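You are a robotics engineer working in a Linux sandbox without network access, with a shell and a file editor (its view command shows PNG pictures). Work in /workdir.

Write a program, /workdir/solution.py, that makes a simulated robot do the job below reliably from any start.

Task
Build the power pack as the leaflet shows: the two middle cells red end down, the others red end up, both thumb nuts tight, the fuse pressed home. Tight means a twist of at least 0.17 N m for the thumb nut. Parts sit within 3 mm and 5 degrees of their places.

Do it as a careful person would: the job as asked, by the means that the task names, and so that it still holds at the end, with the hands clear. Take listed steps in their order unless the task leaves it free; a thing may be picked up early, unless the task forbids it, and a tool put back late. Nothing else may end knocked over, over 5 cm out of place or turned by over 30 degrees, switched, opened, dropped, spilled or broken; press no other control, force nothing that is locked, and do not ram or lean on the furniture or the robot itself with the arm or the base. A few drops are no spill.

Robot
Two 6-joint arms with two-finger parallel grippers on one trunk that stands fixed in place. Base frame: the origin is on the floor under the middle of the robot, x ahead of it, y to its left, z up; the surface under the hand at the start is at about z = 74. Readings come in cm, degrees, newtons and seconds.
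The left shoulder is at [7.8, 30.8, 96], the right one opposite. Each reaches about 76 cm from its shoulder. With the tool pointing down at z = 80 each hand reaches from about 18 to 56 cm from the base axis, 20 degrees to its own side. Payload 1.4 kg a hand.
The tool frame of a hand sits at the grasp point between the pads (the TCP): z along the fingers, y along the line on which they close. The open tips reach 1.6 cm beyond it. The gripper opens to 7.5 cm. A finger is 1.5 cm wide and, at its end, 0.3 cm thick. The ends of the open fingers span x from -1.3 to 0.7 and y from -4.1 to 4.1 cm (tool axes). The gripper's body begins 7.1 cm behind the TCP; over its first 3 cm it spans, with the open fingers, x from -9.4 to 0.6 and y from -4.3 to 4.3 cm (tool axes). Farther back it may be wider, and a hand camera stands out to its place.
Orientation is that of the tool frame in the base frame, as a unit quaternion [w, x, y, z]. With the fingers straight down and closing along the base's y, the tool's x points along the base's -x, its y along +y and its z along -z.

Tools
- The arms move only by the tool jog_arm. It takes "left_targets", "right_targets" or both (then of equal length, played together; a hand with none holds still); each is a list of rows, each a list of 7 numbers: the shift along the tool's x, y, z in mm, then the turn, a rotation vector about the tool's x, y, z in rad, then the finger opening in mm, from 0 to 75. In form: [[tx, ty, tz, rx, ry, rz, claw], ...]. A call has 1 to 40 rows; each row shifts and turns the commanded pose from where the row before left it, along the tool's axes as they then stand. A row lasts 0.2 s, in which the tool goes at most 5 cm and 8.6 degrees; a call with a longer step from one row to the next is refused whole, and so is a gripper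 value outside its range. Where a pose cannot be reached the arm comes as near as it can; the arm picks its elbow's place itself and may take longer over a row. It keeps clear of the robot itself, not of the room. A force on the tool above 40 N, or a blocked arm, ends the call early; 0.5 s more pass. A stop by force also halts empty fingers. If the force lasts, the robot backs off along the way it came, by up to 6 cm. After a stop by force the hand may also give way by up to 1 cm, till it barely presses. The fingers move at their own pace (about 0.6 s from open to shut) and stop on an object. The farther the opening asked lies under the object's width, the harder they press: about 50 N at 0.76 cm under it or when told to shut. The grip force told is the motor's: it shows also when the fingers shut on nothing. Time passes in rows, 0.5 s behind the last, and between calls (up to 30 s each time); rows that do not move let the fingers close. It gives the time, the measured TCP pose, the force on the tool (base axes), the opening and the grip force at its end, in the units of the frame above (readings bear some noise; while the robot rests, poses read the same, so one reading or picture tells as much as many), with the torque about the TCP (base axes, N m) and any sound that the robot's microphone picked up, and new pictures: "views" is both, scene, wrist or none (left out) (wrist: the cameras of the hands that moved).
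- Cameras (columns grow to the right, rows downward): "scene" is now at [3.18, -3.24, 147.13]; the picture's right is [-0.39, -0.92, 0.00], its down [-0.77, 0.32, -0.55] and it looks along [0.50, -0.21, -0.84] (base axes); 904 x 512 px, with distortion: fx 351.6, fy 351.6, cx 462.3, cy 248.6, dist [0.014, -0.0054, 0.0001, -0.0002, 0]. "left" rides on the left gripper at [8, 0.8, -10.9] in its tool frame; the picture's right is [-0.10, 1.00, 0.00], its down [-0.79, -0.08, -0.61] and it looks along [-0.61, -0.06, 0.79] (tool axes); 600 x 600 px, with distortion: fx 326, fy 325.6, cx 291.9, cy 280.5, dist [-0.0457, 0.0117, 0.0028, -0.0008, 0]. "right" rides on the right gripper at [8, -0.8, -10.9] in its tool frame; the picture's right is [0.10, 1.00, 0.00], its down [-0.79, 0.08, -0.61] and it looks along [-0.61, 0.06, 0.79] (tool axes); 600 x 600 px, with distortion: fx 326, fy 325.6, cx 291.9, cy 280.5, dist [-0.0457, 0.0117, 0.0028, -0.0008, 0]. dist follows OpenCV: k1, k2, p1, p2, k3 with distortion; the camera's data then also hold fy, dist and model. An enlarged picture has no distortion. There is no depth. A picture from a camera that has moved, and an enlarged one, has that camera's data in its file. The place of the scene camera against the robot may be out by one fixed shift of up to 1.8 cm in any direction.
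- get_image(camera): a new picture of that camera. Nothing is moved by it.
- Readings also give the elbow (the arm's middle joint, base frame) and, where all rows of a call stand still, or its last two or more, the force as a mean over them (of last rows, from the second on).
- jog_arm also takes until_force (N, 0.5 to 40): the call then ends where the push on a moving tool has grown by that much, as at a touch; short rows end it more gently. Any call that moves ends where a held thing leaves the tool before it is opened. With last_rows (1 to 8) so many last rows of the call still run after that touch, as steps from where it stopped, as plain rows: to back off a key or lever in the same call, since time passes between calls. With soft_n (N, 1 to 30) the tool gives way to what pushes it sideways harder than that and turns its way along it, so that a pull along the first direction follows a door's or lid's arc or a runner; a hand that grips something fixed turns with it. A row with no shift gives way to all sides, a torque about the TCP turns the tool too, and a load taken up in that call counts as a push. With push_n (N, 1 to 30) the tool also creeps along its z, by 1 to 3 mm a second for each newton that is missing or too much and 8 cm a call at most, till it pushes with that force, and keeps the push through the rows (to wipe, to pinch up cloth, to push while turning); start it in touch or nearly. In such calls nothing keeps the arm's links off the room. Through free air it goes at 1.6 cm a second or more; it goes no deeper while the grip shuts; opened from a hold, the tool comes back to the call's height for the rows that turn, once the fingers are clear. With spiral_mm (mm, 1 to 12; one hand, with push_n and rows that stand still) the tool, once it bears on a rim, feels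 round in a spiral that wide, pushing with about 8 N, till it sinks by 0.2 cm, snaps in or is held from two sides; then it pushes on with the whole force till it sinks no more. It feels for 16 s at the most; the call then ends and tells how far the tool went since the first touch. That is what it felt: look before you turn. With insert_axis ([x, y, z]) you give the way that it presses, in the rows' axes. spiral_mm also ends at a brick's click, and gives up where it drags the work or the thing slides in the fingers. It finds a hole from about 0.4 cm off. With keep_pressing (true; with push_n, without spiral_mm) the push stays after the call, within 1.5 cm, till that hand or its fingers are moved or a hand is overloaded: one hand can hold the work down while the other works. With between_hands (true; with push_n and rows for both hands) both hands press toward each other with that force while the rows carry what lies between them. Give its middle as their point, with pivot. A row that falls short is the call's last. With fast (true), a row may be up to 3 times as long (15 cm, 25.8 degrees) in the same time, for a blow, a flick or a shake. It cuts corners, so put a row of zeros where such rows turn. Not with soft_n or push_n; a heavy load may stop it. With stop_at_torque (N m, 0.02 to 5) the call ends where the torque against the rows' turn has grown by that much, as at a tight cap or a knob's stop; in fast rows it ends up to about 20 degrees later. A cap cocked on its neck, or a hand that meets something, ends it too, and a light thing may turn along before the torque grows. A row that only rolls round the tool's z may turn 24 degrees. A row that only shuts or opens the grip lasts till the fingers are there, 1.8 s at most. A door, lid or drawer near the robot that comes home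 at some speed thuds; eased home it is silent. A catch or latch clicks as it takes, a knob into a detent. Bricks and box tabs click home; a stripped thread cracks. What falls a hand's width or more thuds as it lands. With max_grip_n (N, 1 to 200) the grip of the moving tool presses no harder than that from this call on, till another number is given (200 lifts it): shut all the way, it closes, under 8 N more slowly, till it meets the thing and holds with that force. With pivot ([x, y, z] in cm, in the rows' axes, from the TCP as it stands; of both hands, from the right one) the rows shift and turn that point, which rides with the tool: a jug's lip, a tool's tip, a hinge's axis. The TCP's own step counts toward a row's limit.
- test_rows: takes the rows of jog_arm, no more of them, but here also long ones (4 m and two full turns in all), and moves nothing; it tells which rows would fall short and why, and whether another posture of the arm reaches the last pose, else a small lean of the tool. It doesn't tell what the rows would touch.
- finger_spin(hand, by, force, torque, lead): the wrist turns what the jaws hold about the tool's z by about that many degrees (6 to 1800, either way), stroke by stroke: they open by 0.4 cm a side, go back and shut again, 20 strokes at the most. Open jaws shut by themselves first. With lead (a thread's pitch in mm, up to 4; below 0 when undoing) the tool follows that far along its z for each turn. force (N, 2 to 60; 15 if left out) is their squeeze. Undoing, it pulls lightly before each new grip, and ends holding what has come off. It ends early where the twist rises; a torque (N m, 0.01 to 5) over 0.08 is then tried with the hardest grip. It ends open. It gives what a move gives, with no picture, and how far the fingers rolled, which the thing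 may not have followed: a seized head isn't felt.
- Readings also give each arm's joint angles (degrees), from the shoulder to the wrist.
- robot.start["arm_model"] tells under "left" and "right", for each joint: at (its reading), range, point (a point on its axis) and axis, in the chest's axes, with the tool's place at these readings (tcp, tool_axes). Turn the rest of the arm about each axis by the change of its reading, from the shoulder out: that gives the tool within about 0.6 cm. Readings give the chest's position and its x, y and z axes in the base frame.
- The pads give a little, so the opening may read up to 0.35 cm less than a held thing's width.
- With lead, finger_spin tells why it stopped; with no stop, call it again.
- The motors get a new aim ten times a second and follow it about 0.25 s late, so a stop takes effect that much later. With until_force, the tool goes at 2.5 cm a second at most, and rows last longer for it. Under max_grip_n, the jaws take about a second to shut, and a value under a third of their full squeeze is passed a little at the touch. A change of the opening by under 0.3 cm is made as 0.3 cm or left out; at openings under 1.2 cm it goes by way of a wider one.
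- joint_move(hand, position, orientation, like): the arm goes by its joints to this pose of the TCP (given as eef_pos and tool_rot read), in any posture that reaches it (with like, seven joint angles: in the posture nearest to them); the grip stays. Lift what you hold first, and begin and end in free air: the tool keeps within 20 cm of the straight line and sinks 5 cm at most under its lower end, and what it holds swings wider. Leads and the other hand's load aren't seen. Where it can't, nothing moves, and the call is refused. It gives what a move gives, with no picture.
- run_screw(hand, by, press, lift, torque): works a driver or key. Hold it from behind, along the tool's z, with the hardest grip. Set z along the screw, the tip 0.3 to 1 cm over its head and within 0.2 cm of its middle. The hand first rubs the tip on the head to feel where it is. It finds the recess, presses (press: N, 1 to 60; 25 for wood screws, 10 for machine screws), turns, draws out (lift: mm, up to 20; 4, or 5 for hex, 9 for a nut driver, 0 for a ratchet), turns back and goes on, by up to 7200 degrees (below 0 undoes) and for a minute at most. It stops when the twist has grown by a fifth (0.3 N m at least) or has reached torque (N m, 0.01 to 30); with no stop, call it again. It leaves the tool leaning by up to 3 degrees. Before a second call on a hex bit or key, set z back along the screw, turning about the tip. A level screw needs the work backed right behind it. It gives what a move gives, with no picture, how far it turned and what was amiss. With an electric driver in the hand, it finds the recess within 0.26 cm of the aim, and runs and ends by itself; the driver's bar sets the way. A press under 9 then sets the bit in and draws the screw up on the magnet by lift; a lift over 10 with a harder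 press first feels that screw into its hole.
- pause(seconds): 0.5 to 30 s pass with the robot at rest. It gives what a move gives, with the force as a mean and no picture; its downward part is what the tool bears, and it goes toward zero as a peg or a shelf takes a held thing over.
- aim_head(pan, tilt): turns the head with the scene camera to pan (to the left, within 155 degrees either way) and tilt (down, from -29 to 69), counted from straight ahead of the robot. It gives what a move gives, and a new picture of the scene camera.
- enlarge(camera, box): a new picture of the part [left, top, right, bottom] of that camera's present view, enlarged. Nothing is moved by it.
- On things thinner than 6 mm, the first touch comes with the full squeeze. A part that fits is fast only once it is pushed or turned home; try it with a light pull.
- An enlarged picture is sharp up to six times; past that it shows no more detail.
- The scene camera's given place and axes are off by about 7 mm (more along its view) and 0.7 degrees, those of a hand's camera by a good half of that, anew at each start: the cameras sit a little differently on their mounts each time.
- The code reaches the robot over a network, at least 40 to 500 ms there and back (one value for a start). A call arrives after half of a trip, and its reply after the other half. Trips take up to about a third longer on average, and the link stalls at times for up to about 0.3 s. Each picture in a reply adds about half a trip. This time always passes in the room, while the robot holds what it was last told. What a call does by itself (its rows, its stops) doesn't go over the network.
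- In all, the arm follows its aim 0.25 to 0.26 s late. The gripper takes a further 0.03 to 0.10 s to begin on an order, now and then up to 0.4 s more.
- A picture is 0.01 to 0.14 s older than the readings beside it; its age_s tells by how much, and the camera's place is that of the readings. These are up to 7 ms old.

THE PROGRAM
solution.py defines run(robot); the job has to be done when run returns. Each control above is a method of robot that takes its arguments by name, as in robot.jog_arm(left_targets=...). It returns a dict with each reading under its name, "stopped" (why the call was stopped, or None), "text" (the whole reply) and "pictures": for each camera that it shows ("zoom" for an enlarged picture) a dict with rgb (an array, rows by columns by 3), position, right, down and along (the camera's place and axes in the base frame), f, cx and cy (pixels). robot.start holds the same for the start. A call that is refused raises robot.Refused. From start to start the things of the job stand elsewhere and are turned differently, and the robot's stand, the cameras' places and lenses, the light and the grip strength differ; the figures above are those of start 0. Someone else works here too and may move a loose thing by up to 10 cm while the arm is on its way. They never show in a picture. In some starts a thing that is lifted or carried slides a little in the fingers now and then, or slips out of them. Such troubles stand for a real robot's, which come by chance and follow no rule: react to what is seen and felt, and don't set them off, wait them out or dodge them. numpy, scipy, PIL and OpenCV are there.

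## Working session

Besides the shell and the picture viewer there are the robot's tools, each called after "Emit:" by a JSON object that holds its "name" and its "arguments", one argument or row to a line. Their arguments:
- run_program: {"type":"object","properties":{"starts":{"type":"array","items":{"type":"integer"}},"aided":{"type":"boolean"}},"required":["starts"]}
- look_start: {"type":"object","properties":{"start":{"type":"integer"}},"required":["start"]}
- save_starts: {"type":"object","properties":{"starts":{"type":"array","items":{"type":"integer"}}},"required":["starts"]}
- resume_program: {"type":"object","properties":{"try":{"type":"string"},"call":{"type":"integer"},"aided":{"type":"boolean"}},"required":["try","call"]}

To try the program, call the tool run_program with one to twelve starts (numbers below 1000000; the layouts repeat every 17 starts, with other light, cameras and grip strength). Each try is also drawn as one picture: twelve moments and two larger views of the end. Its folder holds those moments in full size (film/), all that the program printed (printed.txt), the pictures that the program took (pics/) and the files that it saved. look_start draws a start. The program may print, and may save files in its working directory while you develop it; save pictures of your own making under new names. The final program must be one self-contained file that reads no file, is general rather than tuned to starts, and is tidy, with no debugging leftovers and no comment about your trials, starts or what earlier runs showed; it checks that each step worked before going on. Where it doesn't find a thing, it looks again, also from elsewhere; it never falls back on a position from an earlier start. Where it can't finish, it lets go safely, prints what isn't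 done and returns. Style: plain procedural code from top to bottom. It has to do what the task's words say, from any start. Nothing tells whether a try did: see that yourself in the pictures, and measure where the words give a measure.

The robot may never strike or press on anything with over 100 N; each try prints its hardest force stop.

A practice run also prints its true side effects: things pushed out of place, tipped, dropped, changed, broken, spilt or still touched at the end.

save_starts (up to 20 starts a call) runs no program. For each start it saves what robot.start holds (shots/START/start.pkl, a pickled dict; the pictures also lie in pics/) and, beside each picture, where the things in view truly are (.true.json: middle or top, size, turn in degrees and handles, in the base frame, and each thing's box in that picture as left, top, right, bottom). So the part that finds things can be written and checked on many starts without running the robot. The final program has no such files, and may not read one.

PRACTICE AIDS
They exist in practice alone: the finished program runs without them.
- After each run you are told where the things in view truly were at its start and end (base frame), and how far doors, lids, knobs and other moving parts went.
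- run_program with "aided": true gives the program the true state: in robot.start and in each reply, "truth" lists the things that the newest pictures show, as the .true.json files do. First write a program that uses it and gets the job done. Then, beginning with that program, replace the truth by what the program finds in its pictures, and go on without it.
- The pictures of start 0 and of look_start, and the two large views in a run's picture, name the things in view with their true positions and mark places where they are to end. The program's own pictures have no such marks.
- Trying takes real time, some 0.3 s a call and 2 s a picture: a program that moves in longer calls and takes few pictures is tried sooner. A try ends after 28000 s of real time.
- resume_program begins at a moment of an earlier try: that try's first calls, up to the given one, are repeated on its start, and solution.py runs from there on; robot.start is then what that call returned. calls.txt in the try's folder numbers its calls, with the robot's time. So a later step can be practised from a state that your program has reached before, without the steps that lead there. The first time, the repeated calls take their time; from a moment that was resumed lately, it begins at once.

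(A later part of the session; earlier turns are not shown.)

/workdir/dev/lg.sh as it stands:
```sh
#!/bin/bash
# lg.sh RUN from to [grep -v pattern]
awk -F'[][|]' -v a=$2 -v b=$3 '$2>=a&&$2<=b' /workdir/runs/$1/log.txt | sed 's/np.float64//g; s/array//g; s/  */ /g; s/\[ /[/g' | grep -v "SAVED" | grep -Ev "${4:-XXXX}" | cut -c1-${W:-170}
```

```bash
cd /workdir/dev; X='renew|locate .* True|pack score|hold |found \[\]|ENTER|SINK|SAVED|> |trim |SOUND|  at '; W=200 ./lg.sh 046_start13 50 640 "$X"; echo;  W=200 ./lg.sh 046_start16 40 542 "$X"
```

```text
[53|132] PLAN (([48.8, -6.4]), (-136.0), (38.2)) (([38., -12.]), (-136.0), (0.0)) [] 0.1s
[58|143] grasp right base lean 10 miss [-0.23 -0.05 0.01 -0.01 0.12 0.41] w 1.1 q [27. 45. 85. 40. 2. 12.]
[62|153] PLAN (([38.3, -11.7]), (-136.0), (0.1)) [] [] 0.1s
[62|153] == seat_part middle cell 1
[68|173] grasp left cell lean -10 miss [-0.02 0.15 -0.01 -0.44 0.01 0.06] w 1.7 q [-36. 45. 87. 52. -10. 75.]
[71|177] INJECT lift cell row 3 of 8 [43.5 12.4 83.4]
[72|179] TROUBLE something has slipped out of the left hand
[72|179] at drive < move < glide < lift < pick_up < take < fetch < place_part < seat_part < persist
[87|200] found [('cell', [43.4, 12.3, 77.4])] missing []
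[94|216] grasp left cell lean 20 miss [0.07 0.11 0.01 -0.19 -0.19 -0.03] w 1.7 q [-26. 40. 89. 51. -17. -90.]
[103|237] grasp right cell lean -10 miss [0.2 -0.02 0.07 -0.14 0.09 0.25] w 1.7 q [15. 9. 142. -48. -66. -11.]
[119|269] SEAT cell [-0.02 -0. 0.01] tilt 0.6 [0.87, 0.98]
[119|269] == seat_part middle cell 2
[125|285] grasp left cell lean -10 miss [-0.05 -0.08 -0.13 0.36 -0.05 0.05] w 1.7 q [-9. 45. 86. 55. 10. -66.]
[134|306] grasp right cell lean 20 miss [0.07 -0. -0.11 0.06 0.14 -0.02] w 1.7 q [12. 35. 105. 39. -66. 93.]
[151|341] SEAT cell [-0. -0.05 0.1 ] tilt 0.4 [0.73, 0.95]
[151|341] == seat_part outer cell 1
[155|350] grasp right cell lean 0 miss [0.02 -0.1 -0.03 0.02 0.19 0.09] w 1.7 q [39. 27. 114. 39. -0. 47.]
[163|364] INJECT down cell row 1 of 10 [43. -9.7 86. ]
[164|365] TROUBLE something has slipped out of the right hand
[164|365] at drive < move < glide < enter < enter < place_part < seat_part < persist
[180|385] SEEK cell near [43.9 -9.5 76. ] score 0.95 [41.5 -11.1 78.2] up [0.08 0.05 1. ] cpu 4 TRUE [[38.4, -10.0, 78.5], [40.8, -12.4, 78.5], [42.6, -10.5, 78.5]]
[184|402] SEAT cell [0.14 0.07 -0.23] tilt 3.4 [0.8, 0.92]
[184|402] == seat_part outer cell 2
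[190|418] grasp left cell lean 20 miss [0.03 -0.05 -0.01 -0.04 -0.14 0.01] w 1.7 q [-29. 47. 78. 38. -6. -19.]
[193|422] INJECT lift cell row 1 of 8 [48.6 7.9 83.6]
[194|423] TROUBLE something has slipped out of the left hand
[194|423] at drive < move < glide < lift < pick_up < take < fetch < place_part < seat_part < persist
[209|443] found [('cell', [48.4, 7.3, 77.4])] missing []
[220|471] grasp right cell lean 30 miss [-0.57 -0.13 -0.2 0.01 -0.88 0.05] w 1.7 q [41. 58. 59. 36. -1. -3.]
[233|493] SEAT cell [0.16 0.05 -0.16] tilt 3.5 [0.79, 0.9]
[233|493] == seat_part outer cell 3
[239|509] grasp left cell lean 30 miss [-0.12 0.03 -0.03 -0.12 -0.33 -0.07] w 1.7 q [-19. 57. 63. 37. 18. 37.]
[249|526] INJECT down cell row 1 of 9 [38.3 -15. 84.7]
[250|527] TROUBLE something has slipped out of the left hand
[250|527] at drive < move < glide < enter < enter < place_part < seat_part < persist
[266|547] SEEK cell near [40.6 -17. 76. ] score 0.88 [39.5 -17.2 77.6] up [0.62 -0.6 -0.51] cpu 4 TRUE [[41.7, -16.5, 76.3], [40.2, -8.2, 78.5], [38.4, -10.0, 78.5], [40.8, -12.4, 78.5], [42.6, -10.5,
[274|573] grasp right cell lean 20 miss [-0.08 0.12 -0.09 -0.06 0. -0.13] w 1.7 q [12. 46. 92. 50. -6. 56.]
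[283|592] grasp left cell lean 30 miss [0.01 -0.09 0.08 -0.06 -0.19 -0.18] w 1.7 q [-22. 16. 124. 1. 34. -68.]
[315|652] SEAT cell [0.13 -0.12 -0.2 ] tilt 4.1 [0.64, 0.62, 0.92]
[315|652] == seat_part outer cell 4
[322|666] grasp left cell lean 20 miss [-0.1 -0.03 -0.18 0.17 -0.29 -0.13] w 1.7 q [-24. 45. 81. 39. -9. -28.]
[335|689] SEAT cell [0.03 -0.05 -0.26] tilt 2.2 [0.75, 0.9]
[335|689] == seat_part spacer frame
[342|710] grasp right frame lean 0 miss [-0.01 0.03 0.09 0.16 -0.09 -0.04] w 5.83 q [59. 64. 58. 58. -0. -20.]
[351|726] INJECT down frame row 4 of 11 [39.4 -10.5 86. ]
[352|727] TROUBLE something has slipped out of the right hand
[352|727] at drive < hover < enter < enter < place_part < seat_part < persist
[364|740] locate nut False [0.06, 0.06, 0.04] moved [0. 0. 0.] turn [0. 0. 0.] at [34.52 -3.07 73.99]
[367|747] found [('frame', [31.7, -6.3, 75.2])] missing ['nut']
[368|747] SEEK nut near [44.1 -28.1 76. ] score 0.00 cpu 4 TRUE []
[369|747] SEEK nut near [34.3 -4.7 76. ] score 0.54 [33.9 -4.2 75.2] up [0.49 -0.8 -0.35] cpu 4 TRUE [[35.5, -2.7, 74.7], [30.4, -1.4, 74.7]]
[375|772] SEEK nut near [45.2 -25.7 76. ] score 0.00 cpu 4 TRUE []
[376|772] SEEK nut near [52.3 -20.7 76. ] score 0.45 [52.2 -20.5 75.6] up [0.21 -0.96 -0.19] cpu 4 TRUE []
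[380|790] found [('nut', [31.8, 40.4, 75.1])] missing []
[387|812] found [('nut', [57.6, 40.2, 75.2])] missing []
[395|833] SEEK nut near [43.9 -28.3 76. ] score 0.00 cpu 3 TRUE []
[396|833] SEEK nut near [34.2 -4.7 76. ] score 0.59 [34.2 -4.6 74.7] up [-0.44 0.76 0.48] cpu 4 TRUE [[35.5, -2.7, 74.7], [30.4, -1.4, 74.7]]
[399|850] found [('nut', [23.8, 34.1, 75.1])] missing []
[411|885] SEEK nut near [44. -22.4 76. ] score 0.00 cpu 4 TRUE []
[412|885] SEEK nut near [51.6 -19.6 76. ] score 0.43 [52.8 -19.5 75. ] up [-0.39 0.28 -0.88] cpu 4 TRUE []
[417|906] SEEK nut near [43.8 -21.4 76. ] score 0.23 [34.5 -18. 84.5] up [-0.89 0.15 -0.43] cpu 4 TRUE []
[418|906] SEEK nut near [51. -19.2 76. ] score 0.36 [52.2 -19.1 75.2] up [-0.36 0.2 -0.91] cpu 4 TRUE []
[426|936] SEEK nut near [45.6 -22.8 76. ] score 0.00 cpu 4 TRUE []
[427|936] SEEK nut near [52. -19.6 76. ] score 0.53 [53.5 -19.6 74.3] up [-0.34 -0.33 -0.88] cpu 4 TRUE []
[430|953] found [('nut', [56.5, 40.1, 75.1])] missing []
[437|971] SEEK nut near [43.8 -26.9 76. ] score 0.33 [40. -11.9 84.1] up [-0.04 -0.83 0.56] cpu 4 TRUE []
[441|982] SEEK nut near [25.4 12.7 76. ] score 0.44 [24.7 12. 75. ] up [0.71 -0.01 -0.7 ] cpu 4 TRUE []
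[446|1000] SEEK nut near [45.1 -23.5 76. ] score 0.34 [37.3 -15.9 83.5] up [-0.9 0.32 -0.31] cpu 4 TRUE []
[450|1014] SEEK nut near [44.3 -27.9 76. ] score 0.00 cpu 3 TRUE []
[451|1014] SEEK nut near [34.2 -5.2 76. ] score 0.54 [33.9 -4.7 75.2] up [-0.14 0.73 0.67] cpu 4 TRUE [[35.5, -2.7, 74.7], [30.4, -1.4, 74.7]]
[455|1032] found [('nut', [32.3, 40.5, 75.1])] missing []
[461|1043] SEEK nut near [38.6 43.7 76. ] score 0.00 cpu 3 TRUE []
[468|1056] SEEK nut near [44.9 -28.3 76. ] score 0.00 cpu 4 TRUE []
[469|1056] SEEK nut near [52. -20.5 76. ] score 0.53 [52.4 -20.1 75.4] up [0.43 -0.69 -0.59] cpu 4 TRUE []
[473|1070] SEEK nut near [45.5 -33. 76. ] score 0.00 cpu 4 TRUE []
[474|1070] SEEK nut near [31.3 -40.1 76. ] score 0.29 [31.9 -41.4 77.1] up [0.9 0.23 -0.38] cpu 4 TRUE []
[479|1093] found [('nut', [32.5, 40.4, 75.1])] missing []
[490|1120] grasp right frame lean 10 miss [-0.16 -0.09 -0.08 0.34 -0.36 0.4 ] w 5.83 q [48. 28. 123. 11. 8. -10.]
[508|1156] SEAT frame [-0.21 -0.05 -0.39] tilt 2.5 [0.65, 0.66, 0.24, 0.7]
[508|1156] == seat_part wide cap
[513|1170] grasp right wide cap lean 0 miss [-0.22 0.18 -0.1 -0.24 -0.04 0.16] w 5.85 q [-30. 24. 133. 23. 0. 54.]
[522|1188] INJECT down wide cap row 4 of 12 [40.7 -9.5 84. ]
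[523|1190] TROUBLE something has slipped out of the right hand
[523|1190] at drive < hover < enter < enter < place_part < seat_part < persist
[540|1212] SEEK wide cap near [42. -8.6 76. ] score 0.99 [41. -9.5 78.9] up [1. -0.03 -0.08] cpu 4 TRUE [[39.5, -9.4, 81.7]]
[546|1227] SEEK wide cap near [38.5 -1.7 76. ] score 0.98 [37.8 -7.1 80.2] up [-0.16 0.79 0.59] cpu 4 TRUE [[39.5, -9.4, 81.7]]
[552|1244] SEEK wide cap near [42.7 -8.5 76. ] score 0.96 [41.3 -9.5 79. ] up [1. 0.01 0.05] cpu 4 TRUE [[39.5, -9.4, 81.7]]
[558|1260] found [('wide cap', [56.2, 36.3, 74.6])] missing ['nut']
[566|1281] SEEK wide cap near [43. -13.8 76. ] score 1.00 [41.8 -12.6 78.5] up [-0.15 0.17 0.97] cpu 4 TRUE [[39.5, -9.4, 81.7]]
[572|1298] SEEK wide cap near [43.2 -8.9 76. ] score 0.98 [43.3 -9.5 77.5] up [-0.26 0.51 -0.82] cpu 5 TRUE [[39.5, -9.4, 81.7]]
[580|1321] found [('wide cap', [45.1, -11.2, 74.6])] missing ['nut']
[594|1353] SEEK wide cap near [39.7 -9. 76. ] score 0.80 [38.5 -9.9 82. ] up [-0.17 -0.17 -0.97] cpu 6 TRUE [[39.5, -9.4, 81.7]]
[601|1376] grasp right wide cap lean 0 miss [-0.05 -0.03 0.05 0.22 -0.11 -0.17] w 5.85 q [34. 46. 77. 63. 1. -13.]
[613|1406] grasp left wide cap lean 20 miss [-0.04 0.12 -0.1 -0.05 -0.1 0.2 ] w 5.12 q [-42. 29. 123. 14. 15. 47.]
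[624|1429] grasp right wide cap lean -10 miss [0.19 -0.05 0.18 -0.53 0. 0.01] w 5.83 q [20. 13. 138. -51. -59. -7.]
[634|1454] TROUBLE the wide cap is not seen between the fingers

[43|124] grasp left cell lean -10 miss [0.09 -0.06 -0.16 0.08 0.18 0.11] w 1.7 q [-41. 43. 91. 50. 10. -74.]
[46|128] INJECT lift cell row 3 of 8 [31.6 0.8 82.8]
[47|129] TROUBLE something has slipped out of the left hand
[47|129] at drive < move < glide < lift < pick_up < take < fetch < place_part < seat_part < persist
[62|150] found [('cell', [30.6, -0.5, 77.4])] missing []
[70|174] grasp left cell lean 10 miss [0.14 -0.15 0.18 0.24 0. -0.06] w 1.7 q [-54. 36. 98. 46. 10. 87.]
[80|200] grasp right cell lean -10 miss [-0.07 0.04 0.06 -0.06 -0.17 0.05] w 1.7 q [16. 29. 145. -74. -70. -37.]
[93|230] SEAT cell [0.02 0. 0.07] tilt 0.4 [0.87, 1.0]
[93|230] == seat_part middle cell 2
[100|249] grasp left cell lean -10 miss [-0.07 -0.2 0.1 0.37 -0.07 0.13] w 1.7 q [-31. 39. 97. 44. -11. 89.]
[110|270] grasp right cell lean 20 miss [0.03 0.07 0.06 0.14 -0.2 0.02] w 1.7 q [12. 34. 119. 1. -66. 88.]
[120|294] INJECT down cell row 1 of 9 [36.9 -4.5 84.7]
[121|296] TROUBLE something has slipped out of the right hand
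[121|296] at drive < move < glide < enter < enter < place_part < seat_part < persist
[137|318] SEEK cell near [28.7 -0.4 76. ] score 0.82 [29.2 0.5 74.4] up [-0.6 -0.8 -0.04] cpu 4 TRUE [[29.3, 1.0, 74.9]]
[144|344] grasp left cell lean 0 miss [0.03 0.02 0.12 0.18 -0.07 -0.13] w 1.72 q [-61. 44. 98. 39. -0. 66.]
[153|365] grasp right cell lean 0 miss [-0.15 0.02 0.1 0.02 -0.15 0.45] w 1.7 q [62. 4. 133. -14. 46. 10.]
[166|394] SEAT cell [-0.03 0.01 0.03] tilt 0.7 [0.87, 0.96]
[166|394] == seat_part outer cell 1
[173|412] grasp left cell lean 20 miss [-0.19 -0.09 -0.22 0.01 -0.46 -0.16] w 1.72 q [-19. 59. 58. 47. -8. -25.]
[176|416] INJECT lift cell row 3 of 8 [55.3 15.4 82.5]
[177|418] TROUBLE something has slipped out of the left hand
[177|418] at drive < move < glide < lift < pick_up < take < fetch < place_part < seat_part < persist
[193|439] SEEK cell near [58.1 4.1 76. ] score 0.84 [60. 4.9 74.4] up [-0.65 -0.76 -0.02] cpu 4 TRUE [[59.1, 6.6, 74.9]]
[202|469] grasp right cell lean 40 miss [0.03 0.05 0.24 -0.16 -0.19 0.06] w 1.68 q [30. 66. 60. 15. -14. -13.]
[216|502] grasp left cell lean -10 miss [-0.02 -0.18 -0.17 0.2 -0.13 0.05] w 1.7 q [-3. 45. 87. 54. 10. -64.]
[229|528] SEAT cell [-0.12 0.04 -0.08] tilt 1.3 [0.85, 0.95]
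[229|528] == seat_part outer cell 2
[234|544] grasp left cell lean 0 miss [-0.08 -0.02 0.03 -0.11 -0.22 -0.2 ] w 1.68 q [-11. 51. 73. 57. 2. -81.]
[243|563] INJECT down cell row 5 of 10 [40.1 -2.9 83.3]
[244|565] TROUBLE something has slipped out of the left hand
[244|565] at drive < move < glide < enter < enter < place_part < seat_part < persist
[260|588] SEEK cell near [43.1 -5.9 76. ] score 0.92 [40. -6.2 78.5] up [0.25 -0.36 0.9 ] cpu 4 TRUE [[40.2, -5.2, 79.0], [40.9, -7.7, 78.6], [37.2, -5.2, 78.5], [38.3, -8.4, 78.5]]
[268|614] grasp right cell lean 20 miss [-0.23 -0.02 -0.02 -0.02 -0.12 -0.05] w 1.7 q [23. 36. 99. 34. -35. -42.]
[280|635] SEAT cell [0.23 0.07 -0.2 ] tilt 4.0 [0.76, 0.88]
[280|635] == seat_part outer cell 3
[287|652] grasp left cell lean 20 miss [-0.08 -0.09 -0.09 0.07 -0.2 -0.01] w 1.7 q [-24. 46. 80. 38. -9. -30.]
[290|656] INJECT lift cell row 2 of 8 [49.1 13.5 83.1]
[291|658] TROUBLE something has slipped out of the left hand
[291|658] at drive < move < glide < lift < pick_up < take < fetch < place_part < seat_part < persist
[306|678] found [('cell', [49.5, 11.7, 77.4])] missing []
[315|699] grasp left cell lean 30 miss [-0.4 -0.2 -0.1 0.21 -0.04 0.04] w 1.72 q [-26. 41. 91. 28. -18. -38.]
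[332|728] SEAT cell [0.23 -0.11 -0.16] tilt 4.2 [0.69, 0.69, 0.69, 0.92]
[332|728] == seat_part outer cell 4
[340|749] grasp right cell lean 0 miss [-0.06 -0.05 0.3 0.16 -0.12 -0.02] w 1.7 q [19. 32. 120. 27. -1. -26.]
[350|770] grasp left cell lean 10 miss [0.22 -0.09 -0. 0.44 0.1 0.06] w 1.7 q [-61. -1. 131. -1. -31. 4.]
[365|798] SEAT cell [0.19 0.02 -0.14] tilt 2.3 [0.81, 0.93]
[365|798] == seat_part spacer frame
[372|817] grasp right frame lean 0 miss [0.29 0.07 0.42 -0.21 0.68 -0.01] w 5.82 q [60. 67. 50. 62. -1. -24.]
[384|840] TROUBLE something has slipped out of the right hand
[401|863] SEEK frame near [38.9 -0.7 76. ] score 0.24 [39.6 -5.5 85.6] up [0.06 -0.98 -0.18] cpu 5 TRUE [[37.1, -4.6, 82.5]]
[402|863] SEEK frame near [32.3 -26.4 76. ] score 0.24 [37.8 -28.8 80.2] up [-0.16 0.89 -0.43] cpu 5 TRUE []
[406|882] SEEK frame near [38.4 -15.8 76. ] score 0.08 [44.6 -17.7 79.9] up [-0.77 -0.57 0.28] cpu 6 TRUE []
[407|882] SEEK frame near [39.2 -0.9 76. ] score 0.31 [35. -3.5 84.9] up [0.79 -0.61 0.11] cpu 5 TRUE [[37.1, -4.6, 82.5]]
[411|902] SEEK frame near [39. -0.9 76. ] score 0.20 [44.3 -4.5 82.4] up [0.05 -0.99 0.14] cpu 6 TRUE [[37.1, -4.6, 82.5]]
[412|902] SEEK frame near [32.6 -26.6 76. ] score 0.16 [37.9 -30.1 78.8] up [-0.22 0.88 -0.42] cpu 6 TRUE []
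[416|923] SEEK frame near [38.3 -15.6 76. ] score 0.17 [43.7 -18.5 80.7] up [-0.6 -0.75 0.27] cpu 6 TRUE []
[417|923] SEEK frame near [39.1 -1. 76. ] score 0.21 [31.6 -4.9 84.2] up [-0.05 -0.95 -0.32] cpu 5 TRUE [[37.1, -4.6, 82.5]]
[421|944] SEEK frame near [37.1 -3. 76. ] score 0.98 [36.7 -5.6 82.6] up [-0.23 0.67 0.7 ] cpu 5 TRUE [[37.1, -4.6, 82.5]]
[429|974] grasp left frame lean 10 miss [-0.07 -0.12 0. 0.24 0.01 0.17] w 5.84 q [-40. 27. 125. -18. 13. -68.]
[450|1015] SEAT frame [0.01 0. -0.01] tilt 0.3 [0.73, 0.74]
[450|1015] == seat_part wide cap
[456|1031] grasp right wide cap lean 0 miss [-0.11 -0.01 -0.06 0.1 -0.16 0. ] w 5.84 q [-15. 56. 75. 50. 0. 16.]
[464|1045] INJECT down wide cap row 3 of 12 [38.7 -4.8 84.4]
[465|1047] TROUBLE something has slipped out of the right hand
[465|1047] at drive < hover < enter < enter < place_part < seat_part < persist
[480|1070] found [('wide cap', [44.5, -3.7, 74.6])] missing []
[486|1082] SEEK wide cap near [40.1 0.2 76. ] score 0.92 [38.7 -4.9 80.3] up [0.09 -0.1 0.99] cpu 5 TRUE [[38.9, -6.2, 81.7]]
[497|1116] grasp right wide cap lean 10 miss [0.32 0.05 2.87 -0.39 -0.88 0.21] w 6.62 q [35. 46. 67. 72. 3. 18.]
[497|1116] TROUBLE the fingers did not shut on the wide cap
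[497|1116] at grasp < grasp < pick_up < take < fetch < place_part < seat_part < persist
[508|1128] locate wide cap False [0.47] moved [0. 0. 0.] turn [0. 0. 0.] at [37.63 -7.79 82.19]
[511|1135] found [('wide cap', [44.6, -3.6, 74.6])] missing []
[517|1147] SEEK wide cap near [40.5 0.6 76. ] score 0.92 [38.7 -5. 80.4] up [0.09 -0.09 0.99] cpu 5 TRUE [[38.9, -6.3, 81.7]]
[522|1167] TROUBLE no wide cap can be picked up
[522|1167] at take < fetch < place_part < seat_part < persist
[533|1180] TROUBLE no wide cap can be picked up
[533|1180] at take < fetch < place_part < seat_part < persist
[542|1188] TROUBLE no wide cap can be picked up
[542|1188] at take < fetch < place_part < seat_part < persist
[542|1188] Traceback (most recent call last):
```

```bash
cd /workdir/dev; ls; wc -l src/*.py; ls /workdir | head -50
```

```text
a.png
an1.pkl
an1.py
an10.py
an10b.py
an11.py
an12.pkl
an12.py
an13.py
an14.py
an15.py
an16.py
an17.py
an18.py
an19.py
an2.pkl
an2.py
an20.py
an21.py
an22.py
an23.py
an24.py
an25.py
an26.py
an27.py
an28.pkl
an28.py
an29.py
an3.py
an30.pkl
an30.py
an31.py
an32.py
an33.py
an34.py
an35.py
an36.py
an37.py
an38.py
an39.py
an4.py
an5.py
an6.py
an7.py
an8.py
an9.py
b.png
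benches.pkl
build.sh
c.png
dims.py
dr.sh
dry.py
e1.py
e2.py
ed.py
exp
layouts.py
lg.sh
lib.py
meas.py
mk_benches.py
mont.py
rs.sh
show.py
slides.py
src
src_0900
st.sh
t_seek.py
    66 src/a_math.py
   273 src/b_vision.py
    84 src/c_models.py
    70 src/d_kin.py
   227 src/e_arm.py
   143 src/f_calib.py
   336 src/g_scene.py
   337 src/h_plan.py
   239 src/i_hand.py
   225 src/j_build.py
   114 src/k_nut.py
   130 src/l_base.py
   176 src/m_run.py
  2420 total
__pycache__
dev
pics
runs
shots
solution.py
start0
```

```bash
cd /workdir/dev; cat src/g_scene.py
```

```text
# ----------------------------------------------------------------------------- the view from the head

BENCH = np.array([(x, y, TABLE) for x in (16, 45, 74) for y in (-58, 36)] + [(72, 0, TABLE + 30)])


def overview(robot):
    """One sharp picture of the bench, pieced together from enlargements of the head's view."""
    wide = robot.aim_head(pan=-8, tilt=52)["pictures"]["scene"]
    height, width = wide["rgb"].shape[:2]
    uv = project(wide, move_points(inv(camera_frame(wide)), BENCH))
    low, high = np.maximum(uv.min(0), 0), np.minimum(uv.max(0), (width, height))
    zoom, tile = 3, (high - low) / 2
    f, centre = zoom * wide["f"], zoom * (np.array([wide["cx"], wide["cy"]]) - low)
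    size = tuple((zoom * (high - low)).astype(int).tolist())
    total, weight = np.zeros(size[::-1] + (3,), np.float32), np.full(size[::-1] + (1,), 1e-6, np.float32)
    for corner in itertools.product((0, 1), repeat=2):
        box = np.r_[low + tile * corner - 6, low + tile * corner + tile + 6].clip(0, (width, height) * 2)
        piece = robot.enlarge(camera="scene", box=box.astype(int).tolist())["pictures"]["zoom"]
        k = f / piece["f"]
        M = np.array([(k, 0, centre[0] - k * piece["cx"]), (0, k, centre[1] - k * piece["cy"])])
        layers = cv2.warpAffine(np.dstack([piece["rgb"], np.ones(piece["rgb"].shape[:2])]).astype(np.float32), M, size)
        total, weight = total + layers[..., :3], weight + layers[..., 3:]
    return dict(wide, rgb=total / weight, f=f, cx=centre[0], cy=centre[1])


# ----------------------------------------------------------------------------- finding things
# A thing is a dict with its kind and its pose. For each kind: its shape, the turn about z after which it is the
# same again, and the ways it may lie on the table, each with the solid whose colour gives it away.

def lying(solid, R=None, height=0.0):
    return dict(solid=solid, pose=pose(R, (0, 0, height)))


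KINDS = {
    "base": dict(shape=BASE, period=360, ways=[lying(BASE[2])]),
    "leaflet": dict(shape=LEAFLET, period=360, ways=[]),
    "rest": dict(shape=REST, period=360, ways=[lying(REST[0])]),
    "holder": dict(shape=HOLDER, period=180, ways=[lying(HOLDER[1])]),
    "frame": dict(shape=FRAME, period=180, ways=[lying(FRAME[1])]),
    "board": dict(shape=BOARD, period=360, ways=[lying(BOARD[0], rx(roll), 0.5) for roll in (0, -30, 30)]),
    "wide cap": dict(shape=WIDE, period=180, ways=[lying(WIDE[0])]),
    "narrow cap": dict(shape=NARROW, period=180, ways=[lying(NARROW[0])]),
    "fuse": dict(shape=FUSE, period=180, ways=[lying(FUSE[0], rx(90), 0.45)]),
    "cell": dict(shape=CELL, period=0, ways=[lying(CELL[1], height=0.2), lying(CELL[0], ry(90), 0.92)]),
    "nut": dict(shape=NUT, period=0, ways=[lying(NUT[0]), lying(NUT[0], rx(35), 0.35), lying(NUT[0], rz(45) @ rx(35), 0.35)]),
}
COUNTS = {"board": 1, "rest": 1, "wide cap": 1, "narrow cap": 1, "cell": 6, "holder": 1, "frame": 1, "fuse": 1, "nut": 2}
FIXTURES = ["rest", "holder"]
PARTS = [kind for kind in COUNTS if kind not in FIXTURES]
SUPPORT = {"cell": "holder", "holder": "cell", "board": "rest", "rest": "board"}
MAP_CORNER, MAP_SIZE, MAP_SCALE = np.array([14.0, -64.0]), (272, 432), 4


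def shape_of(thing):
    return KINDS[thing["kind"]]["shape"]


def middle_of(thing):
    corners = corners_of(shape_of(thing), thing["pose"])
    return (corners.min(0) + corners.max(0)) / 2


def plan_view(picture, height):
    """The picture as a map of the level plane at this height over the table."""
    x, y = np.meshgrid(*(np.arange(n) / MAP_SCALE + c for n, c in zip(MAP_SIZE, MAP_CORNER)))
    uv = project(picture, move_points(inv(picture["frame"]), np.dstack([x, y, np.full(x.shape, TABLE + height)])))
    return sample(picture["image"], uv) * in_picture(picture, uv)[..., None]


def footprint(corners, mask=None):
    """Marks on a map the ground below these corners."""
    mask = np.zeros(MAP_SIZE[::-1], np.uint8) if mask is None else mask
    outline = cv2.convexHull(((corners[:, :2] - MAP_CORNER) * MAP_SCALE).round().astype(np.int32))
    return cv2.fillConvexPoly(mask, outline, 1)


def lightness(view):
    light = view.mean(2)
    return light / (np.median(light[light > 0]) if light.any() else 1.0)


def bare_ground(picture):
    """A map of where the picture shows an even grey, as of the bare table."""
    view = plan_view(picture, 0)
    light = cv2.GaussianBlur(lightness(view), (0, 0), 0.8)
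    slope = np.hypot(*np.gradient(np.log(light + 0.1)))
    return ((likeness(view)[..., COLOURS.index("grey")] > 0.9) & (light > 0.6) & (slope < 0.035)).astype(np.uint8)


def largest_patch(mask):
    _, labels, stats, _ = cv2.connectedComponentsWithStats(cv2.morphologyEx(mask, cv2.MORPH_OPEN, np.ones((7, 7))))
    return (labels == 1 + stats[1:, cv2.CC_STAT_AREA].argmax()).astype(np.uint8)


def table_top(picture):
    """A map of the ground behind the table's front edge."""
    patch = largest_patch(bare_ground(picture))
    return np.maximum.accumulate(np.broadcast_to(patch.max(0), patch.shape), axis=1)


def image_on_table(picture, thing):
    """The places on the table that lie behind a thing's corners, as the camera sees them."""
    eye = picture["frame"][:3, 3]
    rays = corners_of([s for s in shape_of(thing) if s["colour"] != "none"], thing["pose"]) - eye
    return eye + rays * (TABLE - eye[2]) / rays[:, 2:]


def colour_peaks(picture, way, ground, count):
    """The poses on this ground at which a patch of colour best fills the outline of a way's solid."""
    solid = way["solid"]
    corners, colour = move_points(way["pose"], solid["corners"]), solid["colour"]
    centre = corners.mean(0)
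    view = plan_view(picture, (centre[2] + corners[:, 2].max()) / 2)
    amount, light = likeness(view)[..., COLOURS.index(colour)] * ground, lightness(view)
    known = np.ones_like(light)
    if colour == "black":
        amount *= np.clip((0.6 - light) / 0.1, 0, 1) * (light > 0)
    if colour == "white":
        known = (amount * (light > 0.45)).astype(np.float32)
        amount = np.log(light + 0.01) / 0.3

    def mean_under(kernel):
        share = cv2.filter2D(known, -1, kernel / kernel.sum())
        return cv2.filter2D((amount * known).astype(np.float32), -1, kernel / kernel.sum()) / np.maximum(share, 0.01), share

    half, yaws, answers = int((solid["radius"] + 1.2) * MAP_SCALE), range(0, 180, 10), []
    for yaw in yaws:
        outline = (((corners - centre) @ rz(yaw).T)[:, :2] * MAP_SCALE + half).round().astype(np.int32)
        inside = cv2.fillConvexPoly(np.zeros((2 * half + 1,) * 2, np.float32), cv2.convexHull(outline), 1)
        around = cv2.dilate(inside, np.ones((9, 9)))
        for x, y, r in solid["holes"] if colour == "white" else ():
            cv2.circle(inside, (rz(yaw)[:2, :2] @ (x, y) * MAP_SCALE + half).round().astype(int).tolist(), int(r * MAP_SCALE), 0, -1)
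        (within, seen), (beyond, seen_around) = mean_under(inside), mean_under(around - inside)
        answers.append((within - beyond) * seen * seen_around)
    best, turn = np.max(answers, 0), np.argmax(answers, 0)
    rows, columns = np.nonzero((best == cv2.dilate(best, np.ones((7, 7)))) & (best > 0.12) & (ground > 0))
    return [(np.r_[MAP_CORNER + np.array([columns[k], rows[k]]) / MAP_SCALE, TABLE], yaws[turn[rows[k], columns[k]]],
             pose(p=-centre * (1, 1, 0)) @ way["pose"]) for k in np.argsort(-best[rows, columns])[:count]]


def in_sight(picture, T, radius, things):
    """The solids, in the camera's frame, that are seen in about the same direction as a ball at T."""
    view = inv(picture["frame"])
    centre = (view @ T)[:3, 3]
    solids = []
    for s in [s for thing in things for s in placed(shape_of(thing), view @ thing["pose"])]:
        middle = move_points(s["frame"], s["middle"])
        apart = np.linalg.norm(unit(middle) - unit(centre))
        if apart < s["radius"] / np.linalg.norm(middle) + radius / np.linalg.norm(centre):
            solids.append(s)
    return solids + placed(ROBOT_PLATE, view) + picture.get("own", [])


def fit(picture, shape, T, about, spread, others, reaches=(0.6, 0.25)):
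    """Refines a pose in the robot's frame, which may be off by spread along and about the axes of the frame about."""
    local, expected = inv(about) @ T, inv(picture["frame"]) @ about
    A = expected
    for reach in reaches:
        A, score, count = refine(picture, placed(shape, local), A, expected, spread, others, reach)
    return rigid(picture["frame"] @ A @ local), score * min(1.0, count / 25)


def track(picture, shape, T, turns, reach, things, spread, axes=np.eye(3), slack=0.25):
    """Finds a shape near pose T, shifted within the xy plane of the axes and turned about their z.

    Gives its pose and its score."""
    view, corners = inv(picture["frame"]), corners_of(shape, np.eye(4))
    middle = (corners.min(0) + corners.max(0)) / 2
    about = pose(axes, move_points(T, middle))
    others = in_sight(picture, about, np.linalg.norm(corners - middle, axis=1).max() + reach, things)
    starts = [view @ about @ pose(rz(turn)) @ inv(about) @ T for turn in turns]
    best = (T, 0.0)
    for _, A in search(picture, shape, starts, grid(reach, slack) @ (view[:3, :3] @ axes).T, others, slack, 4):
        A = picture["frame"] @ A
        found = fit(picture, shape, A, pose(axes, move_points(A, middle)), spread, others, (2.5 * slack, 0.25))
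        best = max(best, found, key=lambda f: f[1])
        if best[1] > 0.85:
            break
    return best


def leeway(kind):
    """How far the height and tilt of a part on the table may differ from what is expected."""
    return {"board": (1, 1, 0.6, 8, 8, 8), "cell": (1, 1, 0.2, 0.7, 0.7, 8)}.get(kind, (1, 1, 0.1, 0.7, 0.7, 8))


def spot(picture, kind, things, table, count=1, spread=None, least=0.58):
    """Looks on the table for up to count more things of a kind, apart from those known. Gives their poses."""
    taken = np.zeros(MAP_SIZE[::-1], np.uint8)
    for thing in things:
        if thing["kind"] != SUPPORT.get(kind) and thing["pose"][2, 3] < TABLE + 4:
            footprint(corners_of(shape_of(thing), thing["pose"]), taken)
    found = []
    for way in KINDS[kind]["ways"]:
        if sum(score > 0.8 for _, score in found) >= count:
            break
        turns = [turn + more for turn in (0, 90, 180, 270) for more in (-14, -7, 0, 7, 14)]
        if way["pose"][2, 2] ** 2 > 0.99:
            turns = [turn for turn in turns if turn < KINDS[kind]["period"] - 20] or [0]
        for place, yaw, T in colour_peaks(picture, way, table * (1 - taken), count + 5):
            if sum(score > 0.8 for _, score in found) >= count:
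                break
            reach, slack = (4.5, 0.4) if way["solid"]["radius"] > 5 else (1.2, 0.25)
            found.append(track(picture, KINDS[kind]["shape"], pose(rz(yaw), place) @ T, turns, reach, things,
                               spread or leeway(kind), slack=slack))
            found.sort(key=lambda f: -f[1])
            places = [middle_of(dict(kind=kind, pose=T)) for T, _ in found]
            found = [f for k, f in enumerate(found) if all(np.linalg.norm(places[k] - p) > 1.6 for p in places[:k])]
    return [T for T, score in found if score > least and is_vacant(kind, T, things)][:count]


def is_vacant(kind, T, things):
    """Whether no known thing fills the place where a thing of a kind is seen."""
    middle = middle_of(dict(kind=kind, pose=T))[None]
    return all(outside(body_at(thing["kind"], thing["pose"]), middle) > 0 for thing in things if thing["kind"] != SUPPORT.get(kind))


def level(T):
    """A pose that stands flat on the table below T."""
    return pose(rz(np.degrees(np.arctan2(T[1, 0], T[0, 0]))), (T[0, 3], T[1, 3], TABLE))


def chart_bench(bench, picture):
    """Finds the leaflet, the table top and all things on it, and notes where the table is bare."""
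    things, table = bench["things"], table_top(picture)
    T, score = track(picture, LEAFLET, pose(p=things[0]["pose"][:3, 3] + (12, 0, 0)), range(-12, 13, 4), 22, things,
                     (2, 2, 0.1, 0.5, 0.5, 4), slack=0.7)
    if score > 0.5:
        things.append(dict(kind="leaflet", pose=T))
        table *= 1 - cv2.dilate(footprint(image_on_table(picture, things[-1])), np.ones((3, 3)))
    bench["table"] = table
    find_missing(bench, picture, COUNTS)
    bare = bare_ground(picture)
    for thing in things:
        shade = np.r_[image_on_table(picture, thing), corners_of(shape_of(thing), thing["pose"])]
        bare |= cv2.dilate(footprint(shade), np.ones((17, 17))) * (thing["kind"] != "leaflet")
    bench["bare"] = largest_patch(cv2.medianBlur(bare, 7) * table)


def lack(bench, kind):
    """How many things of a kind are not known."""
    return COUNTS[kind] - sum(thing["kind"] == kind for thing in bench["things"])


def find_missing(bench, picture, kinds, least=0.58):
    """Looks in a picture for the things of these kinds that are not known yet, as they would lie on the table."""
    for kind in kinds:
        if lack(bench, kind):
            found = spot(picture, kind, bench["things"], bench["table"], lack(bench, kind), least=least)
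            bench["things"] += [dict(kind=kind, pose=T) for T in found]


# ----------------------------------------------------------------------------- finding what has fallen
# A part that has slipped out of the fingers may lie in any attitude, and on top of other things.

def bright_solids(kind):
    shape = KINDS[kind]["shape"]
    return [s for s in shape if s["colour"] in HUES] or shape


def odd_colours(picture, kind, things):
    """A coarse copy of a picture: 1 where it shows a part's colours though no known thing has them there,
    nil where one has, and below nil elsewhere. Also gives its size against the picture's."""
    zoom = 5 * (picture["frame"][2, 3] - TABLE) / picture["f"]
    image = cv2.resize(picture["image"], None, fx=zoom, fy=zoom, interpolation=cv2.INTER_AREA)
    colours = {s["colour"] for s in bright_solids(kind)} - {"none"}
    shown = likeness(image)[..., [COLOURS.index(colour) for colour in colours]].max(-1) > 0.5
    if "white" in colours:
        shown &= lightness(image) > 1.12
    alike = [s for thing in things for s in placed(shape_of(thing), inv(picture["frame"]) @ thing["pose"])
             if s["colour"] in colours or thing["kind"] == "leaflet"]
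    known = cv2.dilate(cv2.resize(coverage(picture, alike), image.shape[1::-1]), np.ones((3, 3)))
    return np.where(shown, known == 0, -0.6).astype(np.float32), zoom


def odd_places(picture, kind, things, table):
    """Where the odd patches of a part's colours would lie if they were low over the table, the largest first."""
    weights, zoom = odd_colours(picture, kind, things)
    patches = cv2.morphologyEx((weights > 0).astype(np.uint8), cv2.MORPH_OPEN, np.ones((3, 3)))
    _, _, stats, centres = cv2.connectedComponentsWithStats(cv2.dilate(patches, np.ones((5, 5))))
    places = [on_ray(picture, centres[k] / zoom, TABLE + 2) for k in 1 + np.argsort(-stats[1:, cv2.CC_STAT_AREA])]
    return [p for p in places if on_map(table, p) and np.linalg.norm(p - picture["frame"][:3, 3]) < 50]


def on_ray(picture, uv, height):
    """The place at this height that a picture shows at a pixel."""
    eye, ray = picture["frame"][:3, 3], picture["frame"][:3, :3] @ np.r_[(uv - (picture["cx"], picture["cy"])) / picture["f"], 1]
    return eye + ray * (height - eye[2]) / min(ray[2], -1e-3)


def attitudes(kind):
    """Rotations that cover all the ways in which a part can be turned."""
    period = KINDS[kind]["period"]
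    apart = 22.5 if period else 11.25
    tilts = [rz(side) @ rx(tilt) @ rz(-side) for tilt in np.arange(0, 181, apart)
             for side in np.linspace(0, 360, max(round(360 * np.sin(np.radians(tilt)) / apart), 1), endpoint=False)]
    return [R @ rz(turn) for R in tilts for turn in range(0, period or 1, 15)]


def likely_poses(picture, kind, things, place):
    """Poses of a part in about the direction of a place, those first whose outlines best take in the odd colours."""
    weights, zoom = odd_colours(picture, kind, things)
    view, corners = inv(picture["frame"]), corners_of(bright_solids(kind), np.eye(4))
    middle, pixel = corners.mean(0), project(picture, move_points(view, place))
    reach = int(2.5 * np.ptp(corners, axis=0).max()) + 4
    weights = cv2.copyMakeBorder(weights, *[100] * 4, cv2.BORDER_CONSTANT, value=-0.1)
    options = []
    for R, clearance in itertools.product(attitudes(kind), (0, 1.5, 3.5, 6, 8.5)):
        height = TABLE + clearance - ((corners - middle) @ R[2]).min()
        T = pose(R, on_ray(picture, pixel, height) - R @ middle)
        outline = cv2.convexHull((zoom * project(picture, move_points(view @ T, corners))).round().astype(np.int32) + 100)
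        left, top, width, depth = cv2.boundingRect(outline)
        window = weights[max(top - reach, 0):top + depth + reach, max(left - reach, 0):left + width + reach]
        if window.shape == (depth + 2 * reach, width + 2 * reach):
            inside = cv2.fillConvexPoly(np.zeros((depth, width), np.float32), outline - np.int32((left, top)), 1)
            _, best, _, at = cv2.minMaxLoc(cv2.matchTemplate(window, inside, cv2.TM_CCORR))
            options.append((best, R, pixel + np.subtract(at, reach) / zoom, height))
    options.sort(key=lambda option: -option[0])
    return [pose(R, on_ray(picture, uv, height) - R @ middle) for _, R, uv, height in options[:200]]


def seek(picture, kind, things, place):
    """Finds a part in about the direction of a place, however it lies. Gives its pose and its score."""
    shape, view, best = KINDS[kind]["shape"], inv(picture["frame"]), (None, 0.0)
    starts = [view @ T for T in likely_poses(picture, kind, things, place)]
    others, around = in_sight(picture, pose(p=place), 10, things), [body_at(thing["kind"], thing["pose"]) for thing in things]
    for _, A in search(picture, shape, starts, grid(0.5, 0.25), others, 0.25, 16) if starts else ():
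        T = picture["frame"] @ A
        T, score = fit(picture, shape, T, pose(p=middle_of(dict(kind=kind, pose=T))), (1, 1, 1.5, 12, 12, 12), others, (0.8, 0.4, 0.2))
        body = body_at(kind, T)
        if score > best[1] and -1 < body["low"][2] - TABLE and min(body["low"][2] - TABLE, gap(body, around)) < 1 and is_vacant(
                kind, T, [thing for thing in things if thing["kind"] == kind]):
            best = (T, score)
    return best
```

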